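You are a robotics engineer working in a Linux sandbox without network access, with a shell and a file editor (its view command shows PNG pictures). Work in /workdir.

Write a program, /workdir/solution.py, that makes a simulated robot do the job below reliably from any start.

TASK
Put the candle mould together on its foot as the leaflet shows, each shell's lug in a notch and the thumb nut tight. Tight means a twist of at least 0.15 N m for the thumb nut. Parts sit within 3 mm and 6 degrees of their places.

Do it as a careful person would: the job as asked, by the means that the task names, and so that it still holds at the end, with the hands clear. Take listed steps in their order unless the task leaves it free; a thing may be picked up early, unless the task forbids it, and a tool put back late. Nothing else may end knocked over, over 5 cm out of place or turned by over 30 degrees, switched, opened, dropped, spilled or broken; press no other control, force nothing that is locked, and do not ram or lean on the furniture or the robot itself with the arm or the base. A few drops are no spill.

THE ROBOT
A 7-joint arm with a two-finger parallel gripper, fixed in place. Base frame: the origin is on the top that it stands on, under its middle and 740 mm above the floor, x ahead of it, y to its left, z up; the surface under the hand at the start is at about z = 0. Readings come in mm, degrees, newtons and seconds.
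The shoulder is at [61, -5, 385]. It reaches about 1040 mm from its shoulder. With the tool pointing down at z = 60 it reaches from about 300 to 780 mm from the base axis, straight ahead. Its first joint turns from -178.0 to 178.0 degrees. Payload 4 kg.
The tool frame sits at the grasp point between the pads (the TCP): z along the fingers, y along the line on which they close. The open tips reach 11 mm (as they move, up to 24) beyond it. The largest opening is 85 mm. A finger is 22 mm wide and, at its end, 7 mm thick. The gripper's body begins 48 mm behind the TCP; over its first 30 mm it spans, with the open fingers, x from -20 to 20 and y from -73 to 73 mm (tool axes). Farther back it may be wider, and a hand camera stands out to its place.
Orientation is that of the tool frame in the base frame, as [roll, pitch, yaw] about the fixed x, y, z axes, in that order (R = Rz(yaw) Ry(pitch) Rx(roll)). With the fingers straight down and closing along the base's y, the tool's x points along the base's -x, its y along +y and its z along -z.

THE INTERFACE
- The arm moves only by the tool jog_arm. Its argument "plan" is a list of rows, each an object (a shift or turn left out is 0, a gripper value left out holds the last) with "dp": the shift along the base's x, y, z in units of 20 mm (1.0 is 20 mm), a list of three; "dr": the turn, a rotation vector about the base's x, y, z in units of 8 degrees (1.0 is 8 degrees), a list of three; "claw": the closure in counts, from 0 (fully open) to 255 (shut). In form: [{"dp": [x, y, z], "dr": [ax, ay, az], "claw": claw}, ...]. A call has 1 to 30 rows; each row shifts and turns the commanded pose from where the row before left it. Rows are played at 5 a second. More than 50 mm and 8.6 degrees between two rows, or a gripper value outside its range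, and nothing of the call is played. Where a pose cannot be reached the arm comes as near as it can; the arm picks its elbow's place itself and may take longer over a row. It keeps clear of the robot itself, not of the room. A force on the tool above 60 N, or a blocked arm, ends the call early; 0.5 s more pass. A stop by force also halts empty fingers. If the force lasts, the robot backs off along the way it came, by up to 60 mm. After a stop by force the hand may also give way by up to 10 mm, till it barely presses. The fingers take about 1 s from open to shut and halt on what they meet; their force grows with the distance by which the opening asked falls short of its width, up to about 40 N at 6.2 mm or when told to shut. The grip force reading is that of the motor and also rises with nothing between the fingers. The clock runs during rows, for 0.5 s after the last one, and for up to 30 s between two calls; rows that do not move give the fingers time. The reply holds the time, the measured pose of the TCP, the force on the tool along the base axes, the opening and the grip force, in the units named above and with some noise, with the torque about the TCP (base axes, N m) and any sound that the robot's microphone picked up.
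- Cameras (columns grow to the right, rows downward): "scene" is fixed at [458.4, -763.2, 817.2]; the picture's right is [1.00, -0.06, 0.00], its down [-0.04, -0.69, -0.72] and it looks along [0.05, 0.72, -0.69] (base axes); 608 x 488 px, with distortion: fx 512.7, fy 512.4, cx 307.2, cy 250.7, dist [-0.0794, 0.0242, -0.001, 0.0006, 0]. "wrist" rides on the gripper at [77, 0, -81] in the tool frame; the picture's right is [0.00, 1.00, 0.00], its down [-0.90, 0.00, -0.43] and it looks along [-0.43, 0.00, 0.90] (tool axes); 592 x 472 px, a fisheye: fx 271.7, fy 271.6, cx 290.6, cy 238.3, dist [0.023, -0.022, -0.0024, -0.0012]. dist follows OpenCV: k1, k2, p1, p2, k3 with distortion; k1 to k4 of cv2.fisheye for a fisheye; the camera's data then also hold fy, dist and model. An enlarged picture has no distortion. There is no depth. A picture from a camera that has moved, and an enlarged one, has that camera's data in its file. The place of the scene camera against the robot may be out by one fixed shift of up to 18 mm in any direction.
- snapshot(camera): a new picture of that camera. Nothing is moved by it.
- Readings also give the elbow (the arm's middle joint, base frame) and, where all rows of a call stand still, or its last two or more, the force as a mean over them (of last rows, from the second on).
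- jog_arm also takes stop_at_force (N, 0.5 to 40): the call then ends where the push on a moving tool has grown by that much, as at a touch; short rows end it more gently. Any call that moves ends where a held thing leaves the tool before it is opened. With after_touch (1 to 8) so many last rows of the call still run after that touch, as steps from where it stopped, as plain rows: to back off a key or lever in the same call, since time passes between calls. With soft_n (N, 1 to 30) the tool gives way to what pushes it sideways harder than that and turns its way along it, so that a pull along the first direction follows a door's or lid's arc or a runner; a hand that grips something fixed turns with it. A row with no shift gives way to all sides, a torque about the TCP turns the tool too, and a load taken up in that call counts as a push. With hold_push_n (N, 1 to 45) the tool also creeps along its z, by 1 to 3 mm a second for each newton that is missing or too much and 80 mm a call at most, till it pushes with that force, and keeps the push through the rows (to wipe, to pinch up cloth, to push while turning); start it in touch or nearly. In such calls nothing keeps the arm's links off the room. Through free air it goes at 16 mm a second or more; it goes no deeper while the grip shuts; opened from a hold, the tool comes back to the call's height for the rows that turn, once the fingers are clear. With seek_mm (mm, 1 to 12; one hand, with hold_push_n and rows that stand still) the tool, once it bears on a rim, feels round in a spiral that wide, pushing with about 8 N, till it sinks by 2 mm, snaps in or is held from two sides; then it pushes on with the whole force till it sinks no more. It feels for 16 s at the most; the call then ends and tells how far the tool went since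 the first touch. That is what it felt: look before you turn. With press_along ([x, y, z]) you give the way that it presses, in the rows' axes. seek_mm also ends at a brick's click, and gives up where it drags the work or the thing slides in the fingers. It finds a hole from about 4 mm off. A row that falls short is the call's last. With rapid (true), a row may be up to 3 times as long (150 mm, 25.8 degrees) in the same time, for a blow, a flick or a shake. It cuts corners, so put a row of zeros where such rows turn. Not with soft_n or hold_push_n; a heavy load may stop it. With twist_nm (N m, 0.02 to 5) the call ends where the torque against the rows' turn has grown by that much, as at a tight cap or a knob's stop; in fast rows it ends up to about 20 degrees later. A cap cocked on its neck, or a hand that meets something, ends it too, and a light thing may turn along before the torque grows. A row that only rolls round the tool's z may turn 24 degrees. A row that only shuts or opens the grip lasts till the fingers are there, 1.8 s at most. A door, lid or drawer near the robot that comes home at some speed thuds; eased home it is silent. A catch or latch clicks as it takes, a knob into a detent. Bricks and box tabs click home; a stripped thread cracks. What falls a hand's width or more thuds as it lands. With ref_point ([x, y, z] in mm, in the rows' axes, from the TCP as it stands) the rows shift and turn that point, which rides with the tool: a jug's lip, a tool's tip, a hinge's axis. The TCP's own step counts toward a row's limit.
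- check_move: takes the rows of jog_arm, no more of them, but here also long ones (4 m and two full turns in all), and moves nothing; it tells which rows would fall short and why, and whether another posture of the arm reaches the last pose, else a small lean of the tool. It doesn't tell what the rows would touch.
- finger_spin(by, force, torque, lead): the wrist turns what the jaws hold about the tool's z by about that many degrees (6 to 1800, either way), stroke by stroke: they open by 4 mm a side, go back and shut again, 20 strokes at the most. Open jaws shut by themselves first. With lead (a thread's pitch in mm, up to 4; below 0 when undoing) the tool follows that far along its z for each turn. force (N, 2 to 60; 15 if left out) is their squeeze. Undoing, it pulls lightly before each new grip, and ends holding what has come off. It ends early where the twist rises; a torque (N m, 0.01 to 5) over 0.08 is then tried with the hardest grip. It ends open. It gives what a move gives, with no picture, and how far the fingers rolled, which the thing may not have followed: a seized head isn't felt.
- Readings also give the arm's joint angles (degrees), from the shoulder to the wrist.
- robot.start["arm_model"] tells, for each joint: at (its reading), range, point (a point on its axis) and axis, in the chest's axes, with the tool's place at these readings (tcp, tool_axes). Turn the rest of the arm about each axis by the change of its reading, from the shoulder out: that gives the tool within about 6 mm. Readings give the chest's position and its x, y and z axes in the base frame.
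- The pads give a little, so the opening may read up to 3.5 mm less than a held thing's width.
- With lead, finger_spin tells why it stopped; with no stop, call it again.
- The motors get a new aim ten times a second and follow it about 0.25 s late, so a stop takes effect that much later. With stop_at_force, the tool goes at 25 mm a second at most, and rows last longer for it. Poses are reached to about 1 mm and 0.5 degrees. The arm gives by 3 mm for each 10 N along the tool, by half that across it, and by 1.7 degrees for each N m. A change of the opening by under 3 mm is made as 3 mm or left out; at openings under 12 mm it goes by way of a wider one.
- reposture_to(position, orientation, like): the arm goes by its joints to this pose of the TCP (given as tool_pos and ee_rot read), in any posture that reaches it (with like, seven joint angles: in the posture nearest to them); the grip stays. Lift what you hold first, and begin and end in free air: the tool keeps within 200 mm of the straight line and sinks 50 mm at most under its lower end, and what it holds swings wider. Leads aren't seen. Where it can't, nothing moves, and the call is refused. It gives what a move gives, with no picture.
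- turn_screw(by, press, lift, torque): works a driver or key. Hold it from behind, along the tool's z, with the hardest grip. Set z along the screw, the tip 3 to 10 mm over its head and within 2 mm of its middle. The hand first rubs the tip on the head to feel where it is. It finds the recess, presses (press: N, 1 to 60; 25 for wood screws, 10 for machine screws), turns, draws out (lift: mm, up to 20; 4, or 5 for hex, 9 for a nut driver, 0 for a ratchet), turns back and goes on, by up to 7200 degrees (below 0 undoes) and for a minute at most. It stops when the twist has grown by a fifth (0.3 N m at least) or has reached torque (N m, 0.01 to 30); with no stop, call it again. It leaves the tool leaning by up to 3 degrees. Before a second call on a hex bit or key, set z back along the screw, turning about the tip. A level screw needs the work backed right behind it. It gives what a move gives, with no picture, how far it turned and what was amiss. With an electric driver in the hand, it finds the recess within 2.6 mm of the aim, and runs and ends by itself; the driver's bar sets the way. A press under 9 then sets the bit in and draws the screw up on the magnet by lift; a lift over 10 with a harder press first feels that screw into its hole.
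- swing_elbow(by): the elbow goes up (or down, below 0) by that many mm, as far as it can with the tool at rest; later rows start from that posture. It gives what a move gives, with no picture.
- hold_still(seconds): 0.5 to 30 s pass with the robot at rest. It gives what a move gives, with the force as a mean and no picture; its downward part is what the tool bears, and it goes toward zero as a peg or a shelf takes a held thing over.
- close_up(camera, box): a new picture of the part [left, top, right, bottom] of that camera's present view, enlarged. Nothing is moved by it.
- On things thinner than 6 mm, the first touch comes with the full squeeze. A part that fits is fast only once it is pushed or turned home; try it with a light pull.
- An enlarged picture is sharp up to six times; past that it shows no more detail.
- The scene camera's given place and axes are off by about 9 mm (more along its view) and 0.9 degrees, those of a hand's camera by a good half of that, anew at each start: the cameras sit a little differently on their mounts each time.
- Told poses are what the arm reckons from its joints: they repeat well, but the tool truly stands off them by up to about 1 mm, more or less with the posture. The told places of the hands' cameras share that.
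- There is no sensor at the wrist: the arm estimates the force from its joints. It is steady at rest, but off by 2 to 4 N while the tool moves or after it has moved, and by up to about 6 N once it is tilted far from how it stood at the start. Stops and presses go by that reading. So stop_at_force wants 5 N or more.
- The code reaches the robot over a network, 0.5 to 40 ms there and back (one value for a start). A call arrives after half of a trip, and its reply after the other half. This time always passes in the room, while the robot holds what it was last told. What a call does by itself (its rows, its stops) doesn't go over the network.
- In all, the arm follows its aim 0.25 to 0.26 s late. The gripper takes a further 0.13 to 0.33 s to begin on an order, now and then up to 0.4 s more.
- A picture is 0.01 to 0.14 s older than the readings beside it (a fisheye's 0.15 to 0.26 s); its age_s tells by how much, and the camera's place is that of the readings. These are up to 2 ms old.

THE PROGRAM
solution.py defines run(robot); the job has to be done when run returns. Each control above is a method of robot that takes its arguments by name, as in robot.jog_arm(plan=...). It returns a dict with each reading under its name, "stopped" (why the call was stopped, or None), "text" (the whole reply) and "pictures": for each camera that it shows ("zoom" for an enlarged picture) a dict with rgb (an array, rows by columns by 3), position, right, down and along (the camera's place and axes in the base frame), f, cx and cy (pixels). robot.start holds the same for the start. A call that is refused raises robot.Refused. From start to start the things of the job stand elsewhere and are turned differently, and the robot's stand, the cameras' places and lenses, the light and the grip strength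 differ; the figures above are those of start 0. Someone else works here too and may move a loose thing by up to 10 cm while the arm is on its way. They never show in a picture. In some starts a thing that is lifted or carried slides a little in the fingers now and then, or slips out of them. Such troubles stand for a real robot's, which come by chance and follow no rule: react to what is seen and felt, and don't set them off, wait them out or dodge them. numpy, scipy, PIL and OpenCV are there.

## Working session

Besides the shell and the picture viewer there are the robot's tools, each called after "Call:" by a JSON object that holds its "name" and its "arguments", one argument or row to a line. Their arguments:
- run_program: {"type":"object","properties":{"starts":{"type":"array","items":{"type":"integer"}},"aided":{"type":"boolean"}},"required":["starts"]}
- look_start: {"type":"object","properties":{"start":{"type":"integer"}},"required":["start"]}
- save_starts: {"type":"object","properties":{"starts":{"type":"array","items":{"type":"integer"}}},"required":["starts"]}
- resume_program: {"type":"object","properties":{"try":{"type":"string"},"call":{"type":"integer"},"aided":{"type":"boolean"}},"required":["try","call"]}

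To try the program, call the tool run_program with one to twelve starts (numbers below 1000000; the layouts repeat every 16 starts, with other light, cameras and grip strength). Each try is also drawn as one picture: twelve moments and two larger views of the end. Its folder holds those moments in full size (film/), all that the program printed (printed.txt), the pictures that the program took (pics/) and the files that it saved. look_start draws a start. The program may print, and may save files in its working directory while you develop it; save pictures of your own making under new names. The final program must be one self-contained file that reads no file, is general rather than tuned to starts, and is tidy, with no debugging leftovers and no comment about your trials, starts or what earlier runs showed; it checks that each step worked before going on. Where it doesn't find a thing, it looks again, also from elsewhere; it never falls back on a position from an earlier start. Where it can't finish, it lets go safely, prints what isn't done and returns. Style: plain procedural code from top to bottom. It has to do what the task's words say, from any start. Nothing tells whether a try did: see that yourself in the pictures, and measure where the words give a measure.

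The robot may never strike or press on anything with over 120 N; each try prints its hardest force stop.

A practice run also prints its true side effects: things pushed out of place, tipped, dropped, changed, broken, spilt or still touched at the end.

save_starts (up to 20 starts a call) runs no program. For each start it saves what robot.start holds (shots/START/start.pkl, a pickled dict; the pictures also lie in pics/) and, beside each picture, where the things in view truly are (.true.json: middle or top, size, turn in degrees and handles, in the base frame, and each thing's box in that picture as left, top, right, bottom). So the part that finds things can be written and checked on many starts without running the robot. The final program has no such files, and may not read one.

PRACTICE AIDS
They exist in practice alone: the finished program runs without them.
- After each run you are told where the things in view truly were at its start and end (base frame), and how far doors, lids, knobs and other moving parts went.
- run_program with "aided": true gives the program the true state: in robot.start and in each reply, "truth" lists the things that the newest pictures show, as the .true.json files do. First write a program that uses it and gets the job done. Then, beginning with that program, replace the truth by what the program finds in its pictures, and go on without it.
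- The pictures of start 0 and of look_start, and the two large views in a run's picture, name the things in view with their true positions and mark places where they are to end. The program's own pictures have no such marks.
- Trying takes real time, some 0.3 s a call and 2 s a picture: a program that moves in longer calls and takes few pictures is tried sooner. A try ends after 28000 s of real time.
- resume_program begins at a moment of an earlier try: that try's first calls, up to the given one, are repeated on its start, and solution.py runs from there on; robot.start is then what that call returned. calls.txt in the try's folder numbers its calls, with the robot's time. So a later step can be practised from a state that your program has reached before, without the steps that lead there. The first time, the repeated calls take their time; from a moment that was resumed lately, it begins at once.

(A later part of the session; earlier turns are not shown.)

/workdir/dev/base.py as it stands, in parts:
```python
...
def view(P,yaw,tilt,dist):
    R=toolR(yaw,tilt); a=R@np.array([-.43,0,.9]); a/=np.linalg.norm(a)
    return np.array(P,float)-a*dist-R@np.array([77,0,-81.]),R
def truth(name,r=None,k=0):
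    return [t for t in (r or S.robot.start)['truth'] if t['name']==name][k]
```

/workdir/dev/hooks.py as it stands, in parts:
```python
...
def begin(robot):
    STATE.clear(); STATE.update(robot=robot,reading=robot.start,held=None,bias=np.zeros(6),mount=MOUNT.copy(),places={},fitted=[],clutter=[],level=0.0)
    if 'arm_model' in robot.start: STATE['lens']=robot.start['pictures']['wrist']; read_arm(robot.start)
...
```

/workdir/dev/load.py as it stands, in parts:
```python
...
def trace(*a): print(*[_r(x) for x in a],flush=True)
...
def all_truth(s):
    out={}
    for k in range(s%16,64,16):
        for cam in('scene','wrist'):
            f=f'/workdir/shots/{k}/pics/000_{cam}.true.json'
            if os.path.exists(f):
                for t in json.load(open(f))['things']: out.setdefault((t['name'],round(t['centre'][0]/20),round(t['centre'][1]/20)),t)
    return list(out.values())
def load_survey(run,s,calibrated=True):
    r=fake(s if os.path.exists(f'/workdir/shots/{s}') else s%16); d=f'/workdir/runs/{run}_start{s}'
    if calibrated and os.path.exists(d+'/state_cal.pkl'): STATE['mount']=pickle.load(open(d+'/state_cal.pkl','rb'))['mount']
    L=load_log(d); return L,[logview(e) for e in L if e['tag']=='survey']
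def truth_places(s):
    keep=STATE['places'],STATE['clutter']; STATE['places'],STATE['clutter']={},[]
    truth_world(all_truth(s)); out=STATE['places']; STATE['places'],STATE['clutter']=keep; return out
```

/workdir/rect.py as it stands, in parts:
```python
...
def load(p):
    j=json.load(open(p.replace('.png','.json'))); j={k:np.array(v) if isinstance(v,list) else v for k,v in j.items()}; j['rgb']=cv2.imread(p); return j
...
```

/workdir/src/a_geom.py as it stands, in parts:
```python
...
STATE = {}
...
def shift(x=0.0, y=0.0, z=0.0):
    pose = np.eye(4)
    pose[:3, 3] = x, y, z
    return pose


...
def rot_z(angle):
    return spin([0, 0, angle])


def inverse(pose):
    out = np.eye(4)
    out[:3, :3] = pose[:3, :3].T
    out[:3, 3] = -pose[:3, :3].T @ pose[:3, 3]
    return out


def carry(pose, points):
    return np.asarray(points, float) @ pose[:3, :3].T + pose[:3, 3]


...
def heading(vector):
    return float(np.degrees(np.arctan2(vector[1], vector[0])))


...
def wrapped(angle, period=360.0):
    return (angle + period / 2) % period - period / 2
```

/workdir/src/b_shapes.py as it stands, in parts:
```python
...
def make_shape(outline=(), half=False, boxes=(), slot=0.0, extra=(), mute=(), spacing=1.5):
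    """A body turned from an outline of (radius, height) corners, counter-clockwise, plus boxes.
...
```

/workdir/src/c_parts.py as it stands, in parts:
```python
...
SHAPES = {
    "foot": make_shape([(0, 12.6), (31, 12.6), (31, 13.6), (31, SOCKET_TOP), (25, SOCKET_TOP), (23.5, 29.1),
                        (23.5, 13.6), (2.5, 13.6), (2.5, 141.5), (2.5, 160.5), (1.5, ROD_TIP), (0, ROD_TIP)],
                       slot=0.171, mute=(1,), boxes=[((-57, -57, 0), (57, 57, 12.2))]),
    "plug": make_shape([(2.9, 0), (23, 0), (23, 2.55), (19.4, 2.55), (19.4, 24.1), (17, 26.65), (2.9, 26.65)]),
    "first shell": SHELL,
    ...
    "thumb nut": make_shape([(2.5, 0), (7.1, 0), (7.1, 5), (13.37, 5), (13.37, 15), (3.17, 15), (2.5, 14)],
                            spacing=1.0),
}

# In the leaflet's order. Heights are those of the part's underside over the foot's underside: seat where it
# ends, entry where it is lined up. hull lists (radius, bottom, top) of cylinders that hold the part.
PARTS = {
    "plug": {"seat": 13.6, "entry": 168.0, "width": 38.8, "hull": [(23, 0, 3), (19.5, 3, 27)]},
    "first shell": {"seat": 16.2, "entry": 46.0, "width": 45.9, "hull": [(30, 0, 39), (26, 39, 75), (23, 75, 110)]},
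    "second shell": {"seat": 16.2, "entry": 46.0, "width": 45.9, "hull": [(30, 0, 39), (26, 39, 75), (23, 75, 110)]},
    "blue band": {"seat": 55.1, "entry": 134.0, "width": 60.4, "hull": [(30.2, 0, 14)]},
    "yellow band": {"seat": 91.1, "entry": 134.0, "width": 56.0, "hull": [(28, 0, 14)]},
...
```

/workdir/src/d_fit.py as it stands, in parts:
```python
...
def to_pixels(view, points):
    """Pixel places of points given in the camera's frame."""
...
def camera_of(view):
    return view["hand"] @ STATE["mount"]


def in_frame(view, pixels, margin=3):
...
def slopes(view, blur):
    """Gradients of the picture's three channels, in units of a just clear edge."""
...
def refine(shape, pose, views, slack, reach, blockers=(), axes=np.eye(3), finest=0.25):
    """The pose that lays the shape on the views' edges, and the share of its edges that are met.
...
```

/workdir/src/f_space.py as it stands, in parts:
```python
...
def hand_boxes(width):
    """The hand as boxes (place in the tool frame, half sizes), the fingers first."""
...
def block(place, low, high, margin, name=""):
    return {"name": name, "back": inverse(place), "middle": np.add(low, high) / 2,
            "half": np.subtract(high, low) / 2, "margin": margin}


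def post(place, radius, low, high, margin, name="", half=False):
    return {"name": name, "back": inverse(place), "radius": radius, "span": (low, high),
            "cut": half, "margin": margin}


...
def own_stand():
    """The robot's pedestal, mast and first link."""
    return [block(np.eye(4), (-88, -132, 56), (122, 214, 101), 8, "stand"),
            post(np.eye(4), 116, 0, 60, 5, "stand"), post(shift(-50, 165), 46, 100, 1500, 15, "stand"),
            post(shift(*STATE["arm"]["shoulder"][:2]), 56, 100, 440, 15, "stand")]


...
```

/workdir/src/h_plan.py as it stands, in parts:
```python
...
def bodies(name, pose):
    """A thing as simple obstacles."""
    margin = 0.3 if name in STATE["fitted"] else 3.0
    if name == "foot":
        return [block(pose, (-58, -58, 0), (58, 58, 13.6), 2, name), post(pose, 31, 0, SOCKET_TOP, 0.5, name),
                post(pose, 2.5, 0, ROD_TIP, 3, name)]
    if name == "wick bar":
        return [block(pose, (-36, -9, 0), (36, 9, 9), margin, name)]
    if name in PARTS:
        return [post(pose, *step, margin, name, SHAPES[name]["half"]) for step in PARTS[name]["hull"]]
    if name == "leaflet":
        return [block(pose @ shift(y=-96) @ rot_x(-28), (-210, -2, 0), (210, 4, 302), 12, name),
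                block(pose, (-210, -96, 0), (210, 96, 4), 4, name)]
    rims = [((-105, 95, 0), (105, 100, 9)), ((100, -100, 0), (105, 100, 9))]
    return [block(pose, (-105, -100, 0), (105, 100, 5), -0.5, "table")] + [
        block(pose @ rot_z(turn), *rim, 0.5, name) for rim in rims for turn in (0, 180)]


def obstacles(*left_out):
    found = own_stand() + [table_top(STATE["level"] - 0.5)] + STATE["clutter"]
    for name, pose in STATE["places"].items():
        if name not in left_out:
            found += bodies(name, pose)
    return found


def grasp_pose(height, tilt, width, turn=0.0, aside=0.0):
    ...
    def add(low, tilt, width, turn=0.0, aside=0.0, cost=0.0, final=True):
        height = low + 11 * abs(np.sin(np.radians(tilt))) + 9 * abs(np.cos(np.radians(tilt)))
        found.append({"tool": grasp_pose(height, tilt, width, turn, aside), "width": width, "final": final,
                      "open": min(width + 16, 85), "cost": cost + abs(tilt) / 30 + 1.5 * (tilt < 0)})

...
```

View /workdir/pics/sv0.png

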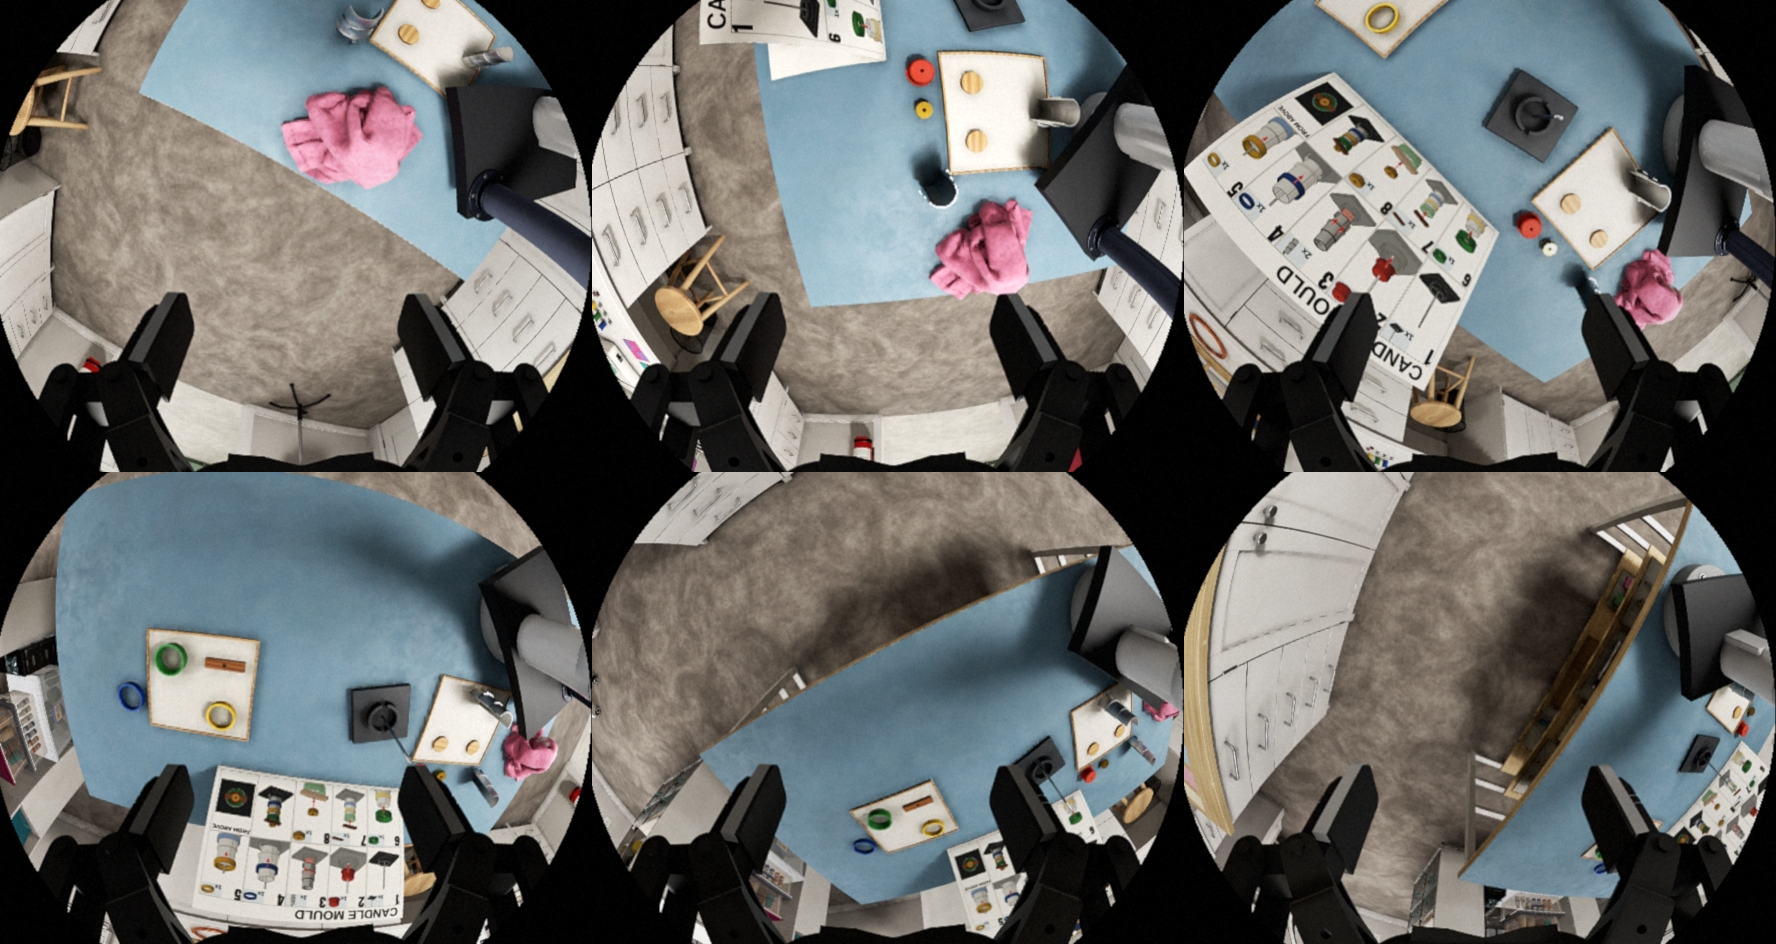

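View /workdir/pics/sv5.png

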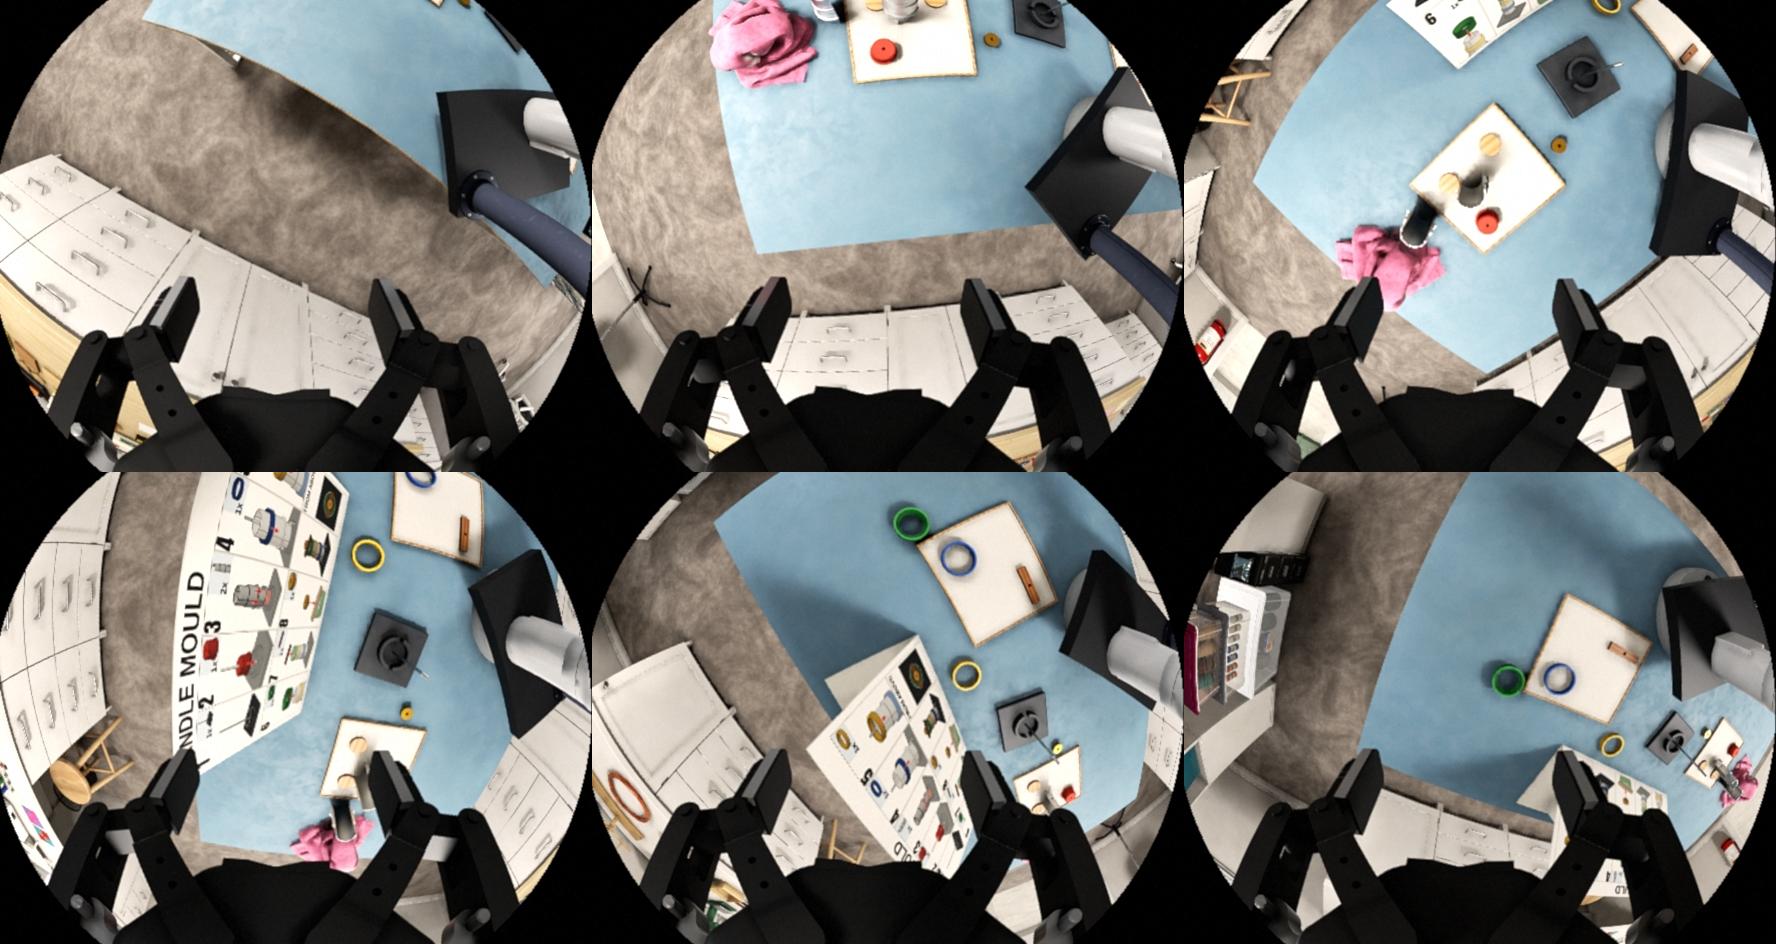

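```bash
cd /workdir; python3 - <<'E'
exec(open('dev/load.py').read())
import collections
names=collections.Counter()
for s in range(16):
    for t in all_truth(s): names[t['name']]+=1
print(names)
t=pickle.load(open('runs/011_start0/truth.pkl','rb'))
for x in t: print(x)
for s in range(12):
    L,V=load_survey('011',s)
    h=np.concatenate([cv2.cvtColor(cv2.GaussianBlur(v['rgb'],(0,0),1).astype('f4')/255,cv2.COLOR_RGB2HSV).reshape(-1,3) for v in V])
    b=h[(abs(h[:,0]-200)<25)&(h[:,1]>.12)&(h[:,2]>.2)]
    p=h[(abs(h[:,0]-335)<25)&(h[:,1]>.2)&(h[:,2]>.2)]
    w=h[(h[:,1]<.15)&(h[:,2]>.7)]
    print(s,'table',np.percentile(b,[1,50,99],axis=0).T.round(2).tolist(),'pink',np.percentile(p,[2,50,98],axis=0).T.round(2).tolist())
E
```

```text
Counter({'mould shell': 32, 'mould foot': 16, 'seal plug': 16, 'wide blue band': 16, 'narrow yellow band': 16, 'pouring collar': 16, 'wick bar': 16, 'thumb nut': 16, 'candle mould leaflet': 16, 'shell tray': 13, 'mould parts tray': 10, 'pink daisy t-shirt': 8})
{'name': 'mould foot', 'centre': [378.0, 9.0, 81.0], 'size': [115.0, 115.0, 162.0], 'yaw': 61.0, 'tilt': 0, 'foot_top_z': [0.0, 162.0]}
{'name': 'seal plug', 'centre': [368.0, 202.0, 14.0], 'size': [46.0, 46.0, 27.0], 'yaw': -144.0, 'tilt': 0, 'foot_top_z': [0.0, 27.0]}
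{'name': 'mould shell', 'centre': [229.0, 328.0, 55.0], 'size': [30.0, 59.0, 110.0], 'yaw': 169.0, 'tilt': 0, 'foot_top_z': [0.0, 110.0]}
{'name': 'mould shell', 'centre': [169.0, 101.0, 60.0], 'size': [30.0, 59.0, 110.0], 'yaw': -162.0, 'tilt': 0, 'foot_top_z': [5.0, 115.0]}
{'name': 'wide blue band', 'centre': [759.0, -311.0, 7.0], 'size': [60.0, 60.0, 14.0], 'yaw': -65.0, 'tilt': 0, 'foot_top_z': [0.0, 14.0]}
{'name': 'narrow yellow band', 'centre': [626.0, -166.0, 12.0], 'size': [56.0, 56.0, 14.0], 'yaw': -45.0, 'tilt': 0, 'foot_top_z': [5.0, 19.0]}
{'name': 'pouring collar', 'centre': [626.0, -307.0, 16.0], 'size': [59.0, 59.0, 21.0], 'yaw': -45.0, 'tilt': 0, 'foot_top_z': [5.0, 26.0]}
{'name': 'wick bar', 'centre': [555.0, -237.0, 10.0], 'size': [72.0, 18.0, 9.0], 'yaw': -45.0, 'tilt': 0, 'foot_top_z': [5.0, 14.0]}
{'name': 'thumb nut', 'centre': [324.0, 247.0, 8.0], 'size': [27.0, 27.0, 15.0], 'yaw': 138.0, 'tilt': 0, 'foot_top_z': [0.0, 15.0]}
{'name': 'mould parts tray', 'centre': [626.0, -237.0, 5.0], 'size': [210.0, 200.0, 9.0], 'yaw': -45.0, 'tilt': 0, 'foot_top_z': [0.0, 9.0]}
{'name': 'candle mould leaflet', 'centre': [638.0, 137.0, 133.0], 'size': [420.0, 193.0, 265.0], 'yaw': -46.0, 'tilt': 0, 'foot_top_z': [0.0, 265.0]}
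0 table [[195.71, 200.0, 205.16], [0.14, 0.27, 0.39], [0.23, 0.61, 0.86]] pink [[333.84, 341.25, 352.96], [0.22, 0.39, 0.67], [0.26, 0.82, 0.98]]
1 table [[192.86, 197.14, 219.38], [0.14, 0.26, 0.38], [0.25, 0.65, 0.94]] pink [[334.79, 343.75, 351.11], [0.22, 0.43, 0.94], [0.23, 0.7, 1.0]]
2 table [[189.47, 195.92, 207.69], [0.14, 0.27, 0.37], [0.27, 0.68, 0.88]] pink [[337.59, 344.05, 355.0], [0.23, 0.48, 0.92], [0.21, 0.55, 0.99]]
3 table [[193.64, 199.53, 220.0], [0.15, 0.3, 0.4], [0.24, 0.67, 0.96]] pink [[330.0, 340.67, 352.5], [0.22, 0.45, 0.93], [0.21, 0.59, 1.0]]
4 table [[193.55, 198.57, 203.33], [0.14, 0.27, 0.36], [0.24, 0.55, 0.76]] pink [[336.43, 344.21, 355.86], [0.22, 0.46, 0.93], [0.21, 0.52, 0.88]]
5 table [[193.71, 198.46, 203.18], [0.13, 0.25, 0.35], [0.28, 0.72, 0.96]] pink [[331.76, 343.0, 352.1], [0.21, 0.4, 0.91], [0.26, 0.87, 1.0]]
6 table [[195.35, 200.0, 221.05], [0.14, 0.31, 0.41], [0.24, 0.62, 0.9]] pink [[330.0, 339.71, 353.14], [0.22, 0.42, 0.93], [0.22, 0.71, 0.99]]
7 table [[192.63, 198.37, 216.0], [0.16, 0.3, 0.4], [0.24, 0.62, 0.94]] pink [[332.54, 341.54, 354.0], [0.22, 0.42, 0.93], [0.21, 0.73, 1.0]]
8 table [[187.5, 199.32, 215.17], [0.12, 0.37, 0.45], [0.23, 0.64, 0.87]] pink [[323.54, 336.0, 348.57], [0.22, 0.49, 0.95], [0.2, 0.38, 0.86]]
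9 table [[191.11, 196.67, 208.42], [0.13, 0.26, 0.36], [0.24, 0.59, 0.8]] pink [[338.49, 345.19, 353.45], [0.21, 0.43, 0.92], [0.22, 0.72, 0.96]]
10 table [[198.46, 202.04, 221.05], [0.15, 0.32, 0.42], [0.23, 0.61, 0.81]] pink [[327.51, 338.52, 347.76], [0.22, 0.43, 0.92], [0.22, 0.63, 0.91]]
11 table [[192.41, 197.37, 202.5], [0.14, 0.25, 0.34], [0.25, 0.58, 0.74]] pink [[337.14, 345.0, 353.79], [0.22, 0.44, 0.92], [0.22, 0.64, 0.87]]
```

```bash
cd /workdir; git init -q . 2>/dev/null; cat > .gitignore <<'E'
runs
shots
pics
__pycache__
*.pkl
E
git add -A >/dev/null 2>&1; git commit -qm wip >/dev/null 2>&1; mv src/j_work.py src/m_work.py
cat > src/j_map.py <<'E'


# ---------------------------------------------------------------- the table seen from above

STEP = 4.0
GROUND = np.stack(np.meshgrid(np.arange(-320, 1000, STEP), np.arange(-760, 760, STEP), [0.0]), -1)[:, :, 0]

# Middle and half width of the hue, then the ranges of saturation and of brightness.
COLOURS = {"table": (199, 12, 0.14, 0.5, 0.15, 1), "white": (0, 180, 0, 0.14, 0.5, 1), "dark": (0, 180, 0, 0.2, 0.08, 0.42),
           "cloth": (336, 20, 0.2, 0.9, 0.2, 1), "plug": (7, 10, 0.5, 1, 0.25, 1), "blue band": (224, 15, 0.42, 1, 0.1, 1),
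           "yellow band": (53, 12, 0.3, 1, 0.3, 1), "collar": (120, 36, 0.25, 1, 0.12, 1),
           "wick bar": (23, 8, 0.4, 1, 0.2, 1), "thumb nut": (47, 15, 0.35, 1, 0.15, 1)}


def coloured(view, colour):
    """Which pixels have that colour; "busy" asks for sharp edges of any colour."""
    if colour == "busy":
        across, down = slopes(view, 1.0)
        return cv2.dilate(np.clip(np.sqrt((across ** 2 + down ** 2).sum(2)) - 0.7, 0, 1), np.ones((3, 3)))
    hue, purity, value = cv2.split(cv2.cvtColor(cv2.GaussianBlur(view["rgb"], (0, 0), 0.7) / np.float32(255), cv2.COLOR_RGB2HSV))
    middle, half, *bounds = COLOURS[colour]
    return ((np.abs(wrapped(hue - middle)) <= half) & (purity >= bounds[0]) & (purity <= bounds[1])
            & (value >= bounds[2]) & (value <= bounds[3])).astype(np.float32)


def cell_of(points):
    return (np.asarray(points)[..., :2] - GROUND[0, 0, :2]) / STEP


def hull_points(body, margin):
    """Corners of a block or a post, grown by a margin."""
    if "radius" in body:
        angle = np.linspace(-np.pi, np.pi, 13) / (2 if body["cut"] else 1)
        rim = np.c_[np.cos(angle), np.sin(angle)] * (body["radius"] + margin) - [margin * body["cut"], 0]
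        local = np.vstack([np.c_[rim, np.full(13, height)] for height in body["span"]])
    else:
        local = body["middle"] + (body["half"] + margin) * (2 * np.indices((2, 2, 2)).reshape(3, -1).T - 1)
    return carry(inverse(body["back"]), local)


def ground_layer(view, colour):
    """The view's pixels of a colour, or for None all of its pixels, as they lie in the table's plane."""
    store = view.setdefault("layers", {})
    if store.get("mount") is not STATE["mount"]:
        store.clear()
        local = carry(inverse(camera_of(view)), GROUND)
        pixels = to_pixels(view, local).astype(np.float32)
        sharpness = np.clip(camera_of(view)[2, 3] / np.linalg.norm(local, axis=-1), 0, 1) ** 3
        store.update({"mount": STATE["mount"], "pixels": pixels,
                      None: (in_frame(view, pixels) * sharpness).astype(np.float32)})
    if colour not in store:
        store[colour] = cv2.remap(cv2.GaussianBlur(coloured(view, colour), (0, 0), 1.0), store["pixels"], None, cv2.INTER_LINEAR)
    return store[colour]


def open_ground(view, known, margin):
    """How well the view sees each cell of the table's plane past the fingers and the known bodies."""
    eye = camera_of(view)[:3, 3]
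    weight = ground_layer(view, None).copy()
    hulls = [hull_points(block(view["hand"] @ place, -half, half, 0), margin) for place, half in hand_boxes(view["width"])[:12]]
    hulls += [hull_points(body, margin) for body in known if body["name"] != "table" and "field" not in body]
    for points in hulls:
        scale = eye[2] / np.maximum(eye[2] - points[:, 2:], 5.0)
        cv2.fillConvexPoly(weight, cv2.convexHull(np.round(cell_of(eye + (points - eye) * scale)).astype(np.int32)), 0)
    if STATE["top"] is not None:
        weight *= STATE["top"]
    if STATE["clutter"]:
        weight *= cv2.dilate(cv2.blur(ground_layer(view, "cloth"), (3, 3)), np.ones((7, 7))) < 0.7
    return weight


def at_height(view, layer, height):
    """A layer of the table's plane as it lies in a plane that much higher."""
    eye = camera_of(view)[:3, 3]
    scale = eye[2] / max(eye[2] - height, 20)
    return cv2.warpAffine(layer, np.c_[scale * np.eye(2), (1 - scale) * cell_of(eye)], layer.shape[::-1],
                          flags=cv2.INTER_LINEAR | cv2.WARP_INVERSE_MAP)


def share_of(views, weights, colour, height, unseen=0.0):
    """For each cell the share of the views that show the colour at that height over it."""
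    seen = sum(at_height(view, weight * ground_layer(view, colour), height) for view, weight in zip(views, weights))
    total = sum(at_height(view, weight, height) for view, weight in zip(views, weights))
    return (seen + 0.1 * unseen) / (total + 0.1)


def peaks_of(score, apart, count):
    """Rows and columns of a layer's highest peaks."""
    rows, columns = np.nonzero((score == ndimage.maximum_filter(score, int(2 * apart / STEP) + 1)) & (score > 0))
    return [(rows[k], columns[k]) for k in np.argsort(-score[rows, columns])[:count]]


def map_table(views):
    """Notes how far the table's top reaches."""
    weights = [open_ground(view, own_stand(), 15) for view in views]
    blue = cv2.erode((share_of(views, weights, "table", 0) > 0.5).astype(np.uint8), np.ones((5, 5)))
    labels, _ = ndimage.label(blue)
    large = np.bincount(labels.ravel())[labels] > 200
    top = np.zeros(blue.shape, np.uint8)
    if (blue & large).any():
        cv2.fillConvexPoly(top, cv2.convexHull(cv2.findNonZero(blue & large)), 1)
    STATE["top"] = cv2.dilate(top, np.ones((5, 5))) > 0


def patch(half_x, half_y, y=0.0, rim=1000.0):
    """Points that fill a rectangle, or only a rim of it."""
    points = np.stack(np.meshgrid(np.arange(-half_x, half_x + 1, 2.0), np.arange(-half_y, half_y + 1, 2.0), [0]), -1).reshape(-1, 3)
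    return points[(np.abs(points[:, :2]) > [half_x - rim, half_y - rim]).any(1)] + [0, y, 0]


# What large things look like from above: colour, height, weight and where, and the turn after which they repeat.
PATTERNS = {
    "leaflet": ([("white", z, 0.2, patch(200, 4, 0.53 * z - 96)) for z in (20, 130, 240)]
                + [("table", 0, -0.3, patch(200, 16, -72)), ("table", 0, 0.3, patch(210, 8, -116)),
                   ("table", 0, 0.3, patch(240, 50, -46)[np.abs(patch(240, 50)[:, 0]) > 220])], 360),
    "foot": ([("dark", 13, 1.0, patch(54, 54, rim=24)), ("dark", 13, -1.0, patch(80, 80, rim=18))], 90),
    "tray": ([("white", 5, 0.7, patch(96, 92, rim=50)), ("table", 0, 0.3, patch(124, 120, rim=14)),
              ("white", 5, -0.5, patch(124, 120, rim=14))], 90),
}


def pattern_spots(kind, views, weights, count):
    """The likeliest poses of a large thing, each with how well the colours agree."""
    marks, period = PATTERNS[kind]
    layers = [share_of(views, weights, colour, height, 0.3) for colour, height, _, _ in marks]
    turns = np.arange(0, period, 3.0)
    best, which = np.full(GROUND.shape[:2], -9.0), np.zeros(GROUND.shape[:2])
    for turn in turns:
        score = 0
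        for layer, (_, _, weight, points) in zip(layers, marks):
            cells = np.round(carry(rot_z(turn), points)[:, :2] / STEP).astype(int)
            half = np.abs(cells).max()
            kernel = np.zeros((2 * half + 1, 2 * half + 1), np.float32)
            np.add.at(kernel, (half + cells[:, 1], half + cells[:, 0]), weight / len(cells))
            score = score + cv2.filter2D(layer, -1, kernel)
        best, which = np.maximum(best, score), np.where(score > best, turn, which)
    return [(shift(*GROUND[cell]) @ rot_z(which[cell]), best[cell]) for cell in peaks_of(best * STATE["top"], 80, count)]
E
sed -i 's/clutter=\[\],level=0.0)/clutter=[],level=0.0,top=None)/' dev/hooks.py
cat > dev/f1.py <<'E'
exec(open('/workdir/dev/load.py').read())
for s in map(int,sys.argv[1:]):
    L,V=load_survey('011',s,False); T=truth_places(s); t=time.time()
    map_table(V); top=STATE['top']; STATE['top']=None
    W=[open_ground(v,own_stand(),12) for v in V]; STATE['top']=top
    def show(kind,sp,names,per):
        out=[]
        for p,sc in sp:
            d=[(np.linalg.norm((p-T[n])[:2,3]),wrapped(heading(p[:3,0])-heading(T[n][:3,0]),per)) for n in names if n in T] or [(999,0)]
            out.append('%.2f(%.0f,%.0f)'%(sc,*min(d)) if min(d)[0]<60 else '%.2f[%d %d]'%(sc,*p[:2,3]))
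        print(s,kind,*out,'%.1fs'%(time.time()-t))
    sp=pattern_spots('leaflet',V,W,3); show('leaflet',sp,['leaflet'],360); STATE['places']['leaflet']=sp[0][0]
    W=[open_ground(v,obstacles(),12) for v in V]
    sp=pattern_spots('foot',V,W,3); show('foot',sp,['foot'],90); STATE['places']['foot']=sp[0][0]
    W=[open_ground(v,obstacles(),8) for v in V]
    sp=pattern_spots('tray',V,W,4); show('tray',sp,['tray 1','tray 2'],90)
E
python3 dev/f1.py 0 1 2 3 4 5 6 7 8 9 10 11
```

```text
0 leaflet 0.81(20,-2) 0.66[288 168] 0.66[860 32] 5.0s
0 foot 0.79(8,-1) 0.18[84 140] 0.15[496 208] 5.5s
0 tray 0.63(4,-3) 0.57[224 148] 0.36[380 -40] 0.33[556 212] 6.3s
1 leaflet 0.88(1,-1) 0.67[544 204] 0.66[440 68] 4.5s
1 foot 0.86(2,-1) 0.15[392 -308] 0.12[60 -68] 5.0s
1 tray 0.79(7,0) 0.71(1,0) 0.37[352 -80] 0.35[460 -312] 5.9s
2 leaflet 0.83(3,-1) 0.70[476 96] 0.69[160 -232] 4.7s
2 foot 0.89(6,-1) 0.15[460 -236] 0.13[728 200] 5.2s
2 tray 0.79[152 -236] 0.76(8,0) 0.37[312 0] 0.34[8 -24] 6.0s
3 leaflet 0.96(17,0) 0.71[636 264] 0.67[192 416] 5.9s
3 foot 0.84(7,0) 0.15[52 152] 0.15[464 292] 6.6s
3 tray 0.76(9,-2) 0.76[268 -108] 0.34[16 -20] 0.34[8 108] 7.7s
4 leaflet 0.93(7,-1) 0.67[148 -212] 0.65[576 176] 5.3s
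4 foot 0.86(7,2) 0.17[616 260] 0.15[576 -124] 5.9s
4 tray 0.83(6,0) 0.68(2,0) 0.37[396 -20] 0.33[364 -340] 6.8s
5 leaflet 0.94(8,-1) 0.71[40 -272] 0.65[396 36] 5.0s
5 foot 0.71(4,-2) 0.15[496 -148] 0.15[56 152] 5.6s
5 tray 0.77(1,1) 0.75(2,0) 0.37[268 -84] 0.35[316 -380] 6.4s
6 leaflet 0.89(9,0) 0.68[552 160] 0.68[452 76] 4.7s
6 foot 0.86(1,0) 0.17[688 168] 0.15[328 -360] 5.2s
6 tray 0.78[516 128] 0.74(5,0) 0.37[312 -72] 0.34[400 -356] 6.0s
7 leaflet 0.93(8,0) 0.71[600 264] 0.71[224 312] 4.6s
7 foot 0.80(4,1) 0.15[428 292] 0.15[52 152] 5.1s
7 tray 0.79(6,-3) 0.75[224 -156] 0.35[252 168] 0.34[4 104] 5.9s
8 leaflet 0.81(3,-1) 0.71[272 -112] 0.62[684 284] 4.8s
8 foot 0.74(5,2) 0.26[628 372] 0.15[524 -148] 5.3s
8 tray 0.80[332 -60] 0.66(11,0) 0.36[540 196] 0.35[592 -152] 6.0s
9 leaflet 0.87(5,0) 0.64[108 -284] 0.63[452 176] 4.5s
9 foot 0.84(9,0) 0.14[336 -308] 0.14[400 -392] 5.1s
9 tray 0.72(6,0) 0.71(8,0) 0.45[580 416] 0.35[340 -76] 6.0s
10 leaflet 0.91(4,0) 0.73[612 200] 0.68[608 -276] 4.6s
10 foot 0.67(11,-1) 0.15[300 -412] 0.15[496 -140] 5.1s
10 tray 0.81(9,0) 0.76[564 148] 0.37[328 -72] 0.34[16 -20] 5.9s
11 leaflet 0.88(8,1) 0.67[536 244] 0.67[80 -244] 4.7s
11 foot 0.86(0,1) 0.20[708 60] 0.15[340 -300] 5.2s
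11 tray 0.70(3,1) 0.65[120 -200] 0.37[312 -8] 0.34[408 -300] 6.0s
```

```bash
cd /workdir; python3 - <<'E'
import re
p='src/j_map.py'; s=open(p).read()
s=s.replace('''    if STATE["top"] is not None:
        weight *= STATE["top"]
''','')
s=s.replace('''    "leaflet": ([("white", z, 0.2, patch(200, 4, 0.53 * z - 96)) for z in (20, 130, 240)]
                + [("table", 0, -0.3, patch(200, 16, -72)), ("table", 0, 0.3, patch(210, 8, -116)),
                   ("table", 0, 0.3, patch(240, 50, -46)[np.abs(patch(240, 50)[:, 0]) > 220])], 360),''',
'''    "leaflet": ([(colour, z, weight, patch(206, 4, 0.53 * z - 96)) for z in (14, 130, 250)
                 for colour, weight in (("white", 0.2), ("table", -0.5))]
                + [("table", 0, 0.3, patch(210, 8, -108)),
                   ("table", 0, 0.3, patch(232, 50, -46)[np.abs(patch(232, 50)[:, 0]) > 214])], 360),''')
s+='''

def map_cloth(views):
    """Notes the room that cloth on the table takes up, as a field of distances to it."""
    STATE["clutter"] = []
    weights = [open_ground(view, obstacles(), 6) for view in views]
    solid = np.stack([share_of(views, weights, "cloth", height).T > 0.65 for height in np.arange(4, 124, 8)], -1)
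    solid &= ndimage.binary_opening(solid[..., :3].any(-1) & STATE["top"].T, np.ones((5, 5)))[..., None]
    if solid.sum() > 300:
        solid = np.maximum.accumulate(solid[..., ::-1], -1)[..., ::-1]
        cells = np.argwhere(solid.any(-1))
        (x0, y0), (x1, y1) = cells.min(0), cells.max(0) + 1
        room = np.pad(~solid[x0:x1, y0:y1], ((10, 10), (10, 10), (0, 5)), constant_values=True)
        cell = np.array([STEP, STEP, 8.0])
        STATE["clutter"] = [{"name": "cloth", "back": inverse(shift(*GROUND[y0, x0] + [-10, -10, 0.5] * cell)), "cell": cell,
                             "field": ndimage.distance_transform_edt(room, cell), "margin": 4.0}]


def part_spots(name, views, count):
    """The likeliest places on the table for a part that none of the known things accounts for."""
    known = [body for body in obstacles() if body["name"] != "unknown"]
    weights = [open_ground(view, known, 5) * STATE["top"] for view in views]
    if "shell" in name:
        score = sum(share_of(views, weights, "busy", height) for height in (15, 50, 85))
    else:
        score = share_of(views, weights, name, SHAPES[name]["middle"][2] + 4)
        score += share_of(views, weights, "busy", 12) * (1.0 if name == "thumb nut" else 0.02)
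    size = min(SHAPES[name]["reach"], 30)
    score = cv2.GaussianBlur(score, (0, 0), 0.75 * size / STEP)
    trace(name, "spots", [(GROUND[cell][:2], score[cell]) for cell in peaks_of(score, size, count)])
    return [GROUND[cell] for cell in peaks_of(score, size, count) if score[cell] > 0.03]
'''
open(p,'w').write(s)
p='src/c_parts.py'; s=open(p).read()
s=s.replace('''                            spacing=1.0),
}''','''                            spacing=1.0),
    "peg": make_shape([(0, 0), (19, 0), (19, 8), (0, 8)]),
}
TRAY_RIMS = [((-105, 96, 0), (105, 100, 9)), ((-105, -100, 0), (105, -96, 9)),
             ((101, -100, 0), (105, 100, 9)), ((-105, -100, 0), (-101, 100, 9))]
TRAY = make_shape(boxes=TRAY_RIMS + [((-103, -98, 0), (103, 98, 5))], spacing=5.0)''')
open(p,'w').write(s)
p='src/h_plan.py'; s=open(p).read()
s=s.replace('''    rims = [((-105, 95, 0), (105, 100, 9)), ((100, -100, 0), (105, 100, 9))]
    return [block(pose, (-105, -100, 0), (105, 100, 5), -0.5, "table")] + [
        block(pose @ rot_z(turn), *rim, 0.5, name) for rim in rims for turn in (0, 180)]
''','''    if "peg" in name:
        return [post(pose, 19, 0, 8, 1.5, name)]
    return [block(pose, (-105, -100, 0), (105, 100, 5), -0.5, "table")] + [block(pose, *rim, 1, name) for rim in TRAY_RIMS]
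''')
s=s.replace('''            found += bodies(name, pose)
    return found''','''            found += bodies(name, pose)
    if any(name not in STATE["places"] for name in PARTS):
        found.append(block(np.eye(4), (-3000, -3000, -200), (3000, 3000, 0), 118, "unknown"))
    return found''')
open(p,'w').write(s)
p='src/j_map.py'; s=open(p).read()
s=s.replace('''if body["name"] != "table" and "field" not in body]''','''if body["name"] not in ("table", "unknown", "cloth")]''')
s=s.replace('''    known = [body for body in obstacles() if body["name"] != "unknown"]
    weights = [open_ground(view, known, 5)''','''    weights = [open_ground(view, obstacles(), 5)''')
s=s.replace("def open_ground(view, known, margin):","def open_ground(view, margin):").replace("for body in known if","for body in obstacles() if")
s=re.sub(r"open_ground\(view, (own_stand|obstacles)\(\), ","open_ground(view, ",s)
open(p,'w').write(s)
E
cat > src/k_find.py <<'E'


# ---------------------------------------------------------------- finding the things

def find_trays(views):
    """Notes the trays and the round pegs on them."""
    weights = [open_ground(view, 6) for view in views]
    for number, (spot, likeness) in enumerate(pattern_spots("tray", views, weights, 3)):
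        if likeness < 0.48:
            break
        fits = [refine(TRAY, shift(z=STATE["level"]) @ spot @ rot_z(turn), views, (8, 8, 0.1, 0.01, 0.01, 3), 6.0, finest=0.7)
                for turn in (0, 90)]
        tray = max(fits, key=lambda fit: fit[1])[0]
        trace("tray", likeness, [f[1] for f in fits], tray[:3, 3], heading(tray[:3, 0]))
        STATE["places"][f"tray {number}"] = tray
        for turn in (0, 90, 180, 270):
            peg, score = refine(SHAPES["peg"], tray @ rot_z(turn) @ shift(50, 50, 5), views, (0.7, 0.7, 0.1, 0.01, 0.01, 0.01), 1.5, finest=0.7)
            trace("  peg", score, peg[:3, 3])
E
cat > dev/f2.py <<'E'
exec(open('/workdir/dev/load.py').read())
for s in map(int,sys.argv[1:]):
    L,V=load_survey('011',s); T=truth_places(s); t=time.time(); print('start',s)
    map_table(V)
    W=[open_ground(v,8) for v in V]
    def show(kind,sp,names,per):
        out=[]
        for p,sc in sp:
            d=[(np.linalg.norm((p-T[n])[:2,3]),wrapped(heading(p[:3,0])-heading(T[n][:3,0]),per)) for n in names if n in T] or [(999,0)]
            out.append('%.2f(%.0f,%.0f)'%(sc,*min(d)) if min(d)[0]<60 else '%.2f[%d %d]'%(sc,*p[:2,3]))
        print(s,kind,*out,'%.1fs'%(time.time()-t))
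    sp=pattern_spots('leaflet',V,W,3); show('leaflet',sp,['leaflet'],360); STATE['places']['leaflet']=sp[0][0]
    STATE['places']['foot']=T['foot']
    find_trays(V); print([(T[n][:3,3],heading(T[n][:3,0])) for n in T if 'tray' in n])
E
python3 dev/f2.py 0 1 2 3 4 5 6 7 8 9 10 11 | awk '/peg/{printf " %s",$2;next}{printf "\n%s",$0}'
```

```text
start 0
0 leaflet 0.67(2,1) 0.31[200 112] 0.24[192 272] 8.3s
tray 0.66 [0.33, 0.44] [624.45, -238.87, -0.01] 134.87 0.02 0.29 0.0 0.37
tray 0.61 [0.27, 0.35] [228.68, 151.78, -0.03] 135.83 0.03 0.03 0.42 0.36
[(array([ 626., -237.,    0.]), -45.0)]
start 1
1 leaflet 0.74(3,-1) 0.52[548 -392] 0.20[688 396] 11.8s
tray 0.81 [0.36, 0.26] [484.66, 130.33, -0.02] 50.58 0.02 0.07 0.4 0.41
tray 0.72 [0.44, 0.27] [150.0, -236.34, -0.03] 45.13 0.0 0.35 0.21 0.19
[(array([489., 134.,   0.]), -129.0), (array([ 152., -237.,    0.]), -135.0)]
start 2
2 leaflet 0.74(7,-1) 0.38[620 224] 0.30[-176 -4] 11.9s
tray 0.79 [0.37, 0.28] [152.79, -233.91, 0.01] 45.46 0.0 0.02 0.06 0.0
tray 0.77 [0.46, 0.31] [546.76, 162.87, 0.01] 45.17 0.0 0.0 0.56 0.56
[(array([548., 159.,   0.]), -135.0)]
start 3
3 leaflet 0.83(4,0) 0.50[644 -44] 0.26[-116 4] 6.9s
tray 0.76 [0.44, 0.28] [274.15, -105.65, 0.02] 87.66 0.01 0.0 0.2 0.31
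tray 0.75 [0.3, 0.44] [290.45, 433.96, -0.0] 92.36 0.0 0.01 0.53 0.52
[(array([289., 433.,   0.]), -88.0)]
start 4
4 leaflet 0.80(7,2) 0.31[-180 -4] 0.31[556 316] 6.5s
tray 0.83 [0.27, 0.25] [179.42, -181.15, -0.02] 32.85 0.0 0.01 0.23 0.0
tray 0.67 [0.36, 0.33] [559.52, 194.48, -0.02] 47.81 0.1 0.01 0.31 0.15
[(array([564., 190.,   0.]), -132.0), (array([ 176., -189.,    0.]), -147.0)]
start 5
5 leaflet 0.84(5,-1) 0.40[488 372] 0.30[520 188] 7.8s
tray 0.78 [0.33, 0.2] [35.12, -275.99, -0.02] 49.13 0.0 0.0 0.16 0.0
tray 0.75 [0.45, 0.33] [439.88, 117.71, -0.02] 45.22 0.46 0.0 0.48 0.33
[(array([442., 124.,   0.]), -135.0), (array([  35., -275.,    0.]), -130.0)]
start 6
6 leaflet 0.79(1,0) 0.44[660 368] 0.37[492 536] 6.1s
tray 0.79 [0.42, 0.31] [510.79, 120.47, -0.01] 44.64 0.0 0.0 0.44 0.4
tray 0.75 [0.44, 0.24] [116.48, -280.22, -0.01] 44.74 0.0 0.36 0.0 0.33
[(array([ 116., -281.,    0.]), -135.0)]
start 7
7 leaflet 0.85(3,0) 0.20[-132 32] 0.20[232 316] 6.3s
tray 0.8 [0.49, 0.31] [224.64, 399.03, -0.0] 89.75 0.04 0.0 0.46 0.52
tray 0.76 [0.45, 0.31] [223.29, -159.56, 0.01] 89.7 0.02 0.33 0.0 0.0
[(array([225., 400.,   0.]), -90.0)]
start 8
8 leaflet 0.61(3,-1) 0.27[-160 -60] 0.25[628 188] 6.2s
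tray 0.8 [0.47, 0.3] [328.28, -58.47, -0.03] 44.88 0.03 0.0 0.22 0.24
tray 0.69 [0.49, 0.37] [718.18, 333.69, -0.01] 45.5 0.0 0.03 0.24 0.44
[(array([725., 336.,   0.]), -135.0)]
start 9
9 leaflet 0.73(3,0) 0.37[540 368] 0.33[576 200] 6.2s
tray 0.72 [0.46, 0.24] [116.98, -274.94, -0.02] 44.95 0.0 0.33 0.0 0.0
tray 0.72 [0.43, 0.35] [510.4, 117.62, -0.03] 44.82 0.15 0.02 0.45 0.42
tray 0.48 [0.14, 0.11] [575.3, 425.98, -0.0] 44.08 0.01 0.0 0.0 0.01
[(array([ 117., -272.,    0.]), -135.0), (array([513., 124.,   0.]), -135.0)]
start 10
10 leaflet 0.80(2,0) 0.52[580 -292] 0.43[612 204] 7.2s
tray 0.85 [0.46, 0.25] [114.33, -272.09, -0.01] 45.14 0.0 0.0 0.0 0.32
tray 0.78 [0.4, 0.3] [554.35, 150.71, -0.04] 44.23 0.0 0.02 0.27 0.25
[(array([ 117., -272.,    0.]), -135.0)]
start 11
11 leaflet 0.73(3,1) 0.31[632 196] 0.31[596 296] 7.7s
tray 0.71 [0.4, 0.27] [534.21, 220.69, -0.03] 47.34 0.02 0.0 0.33 0.33
tray 0.67 [0.35, 0.24] [116.35, -202.28, -0.03] 44.8 0.03 0.0 0.22 0.21
[(array([538., 226.,   0.]), -133.0)]
```

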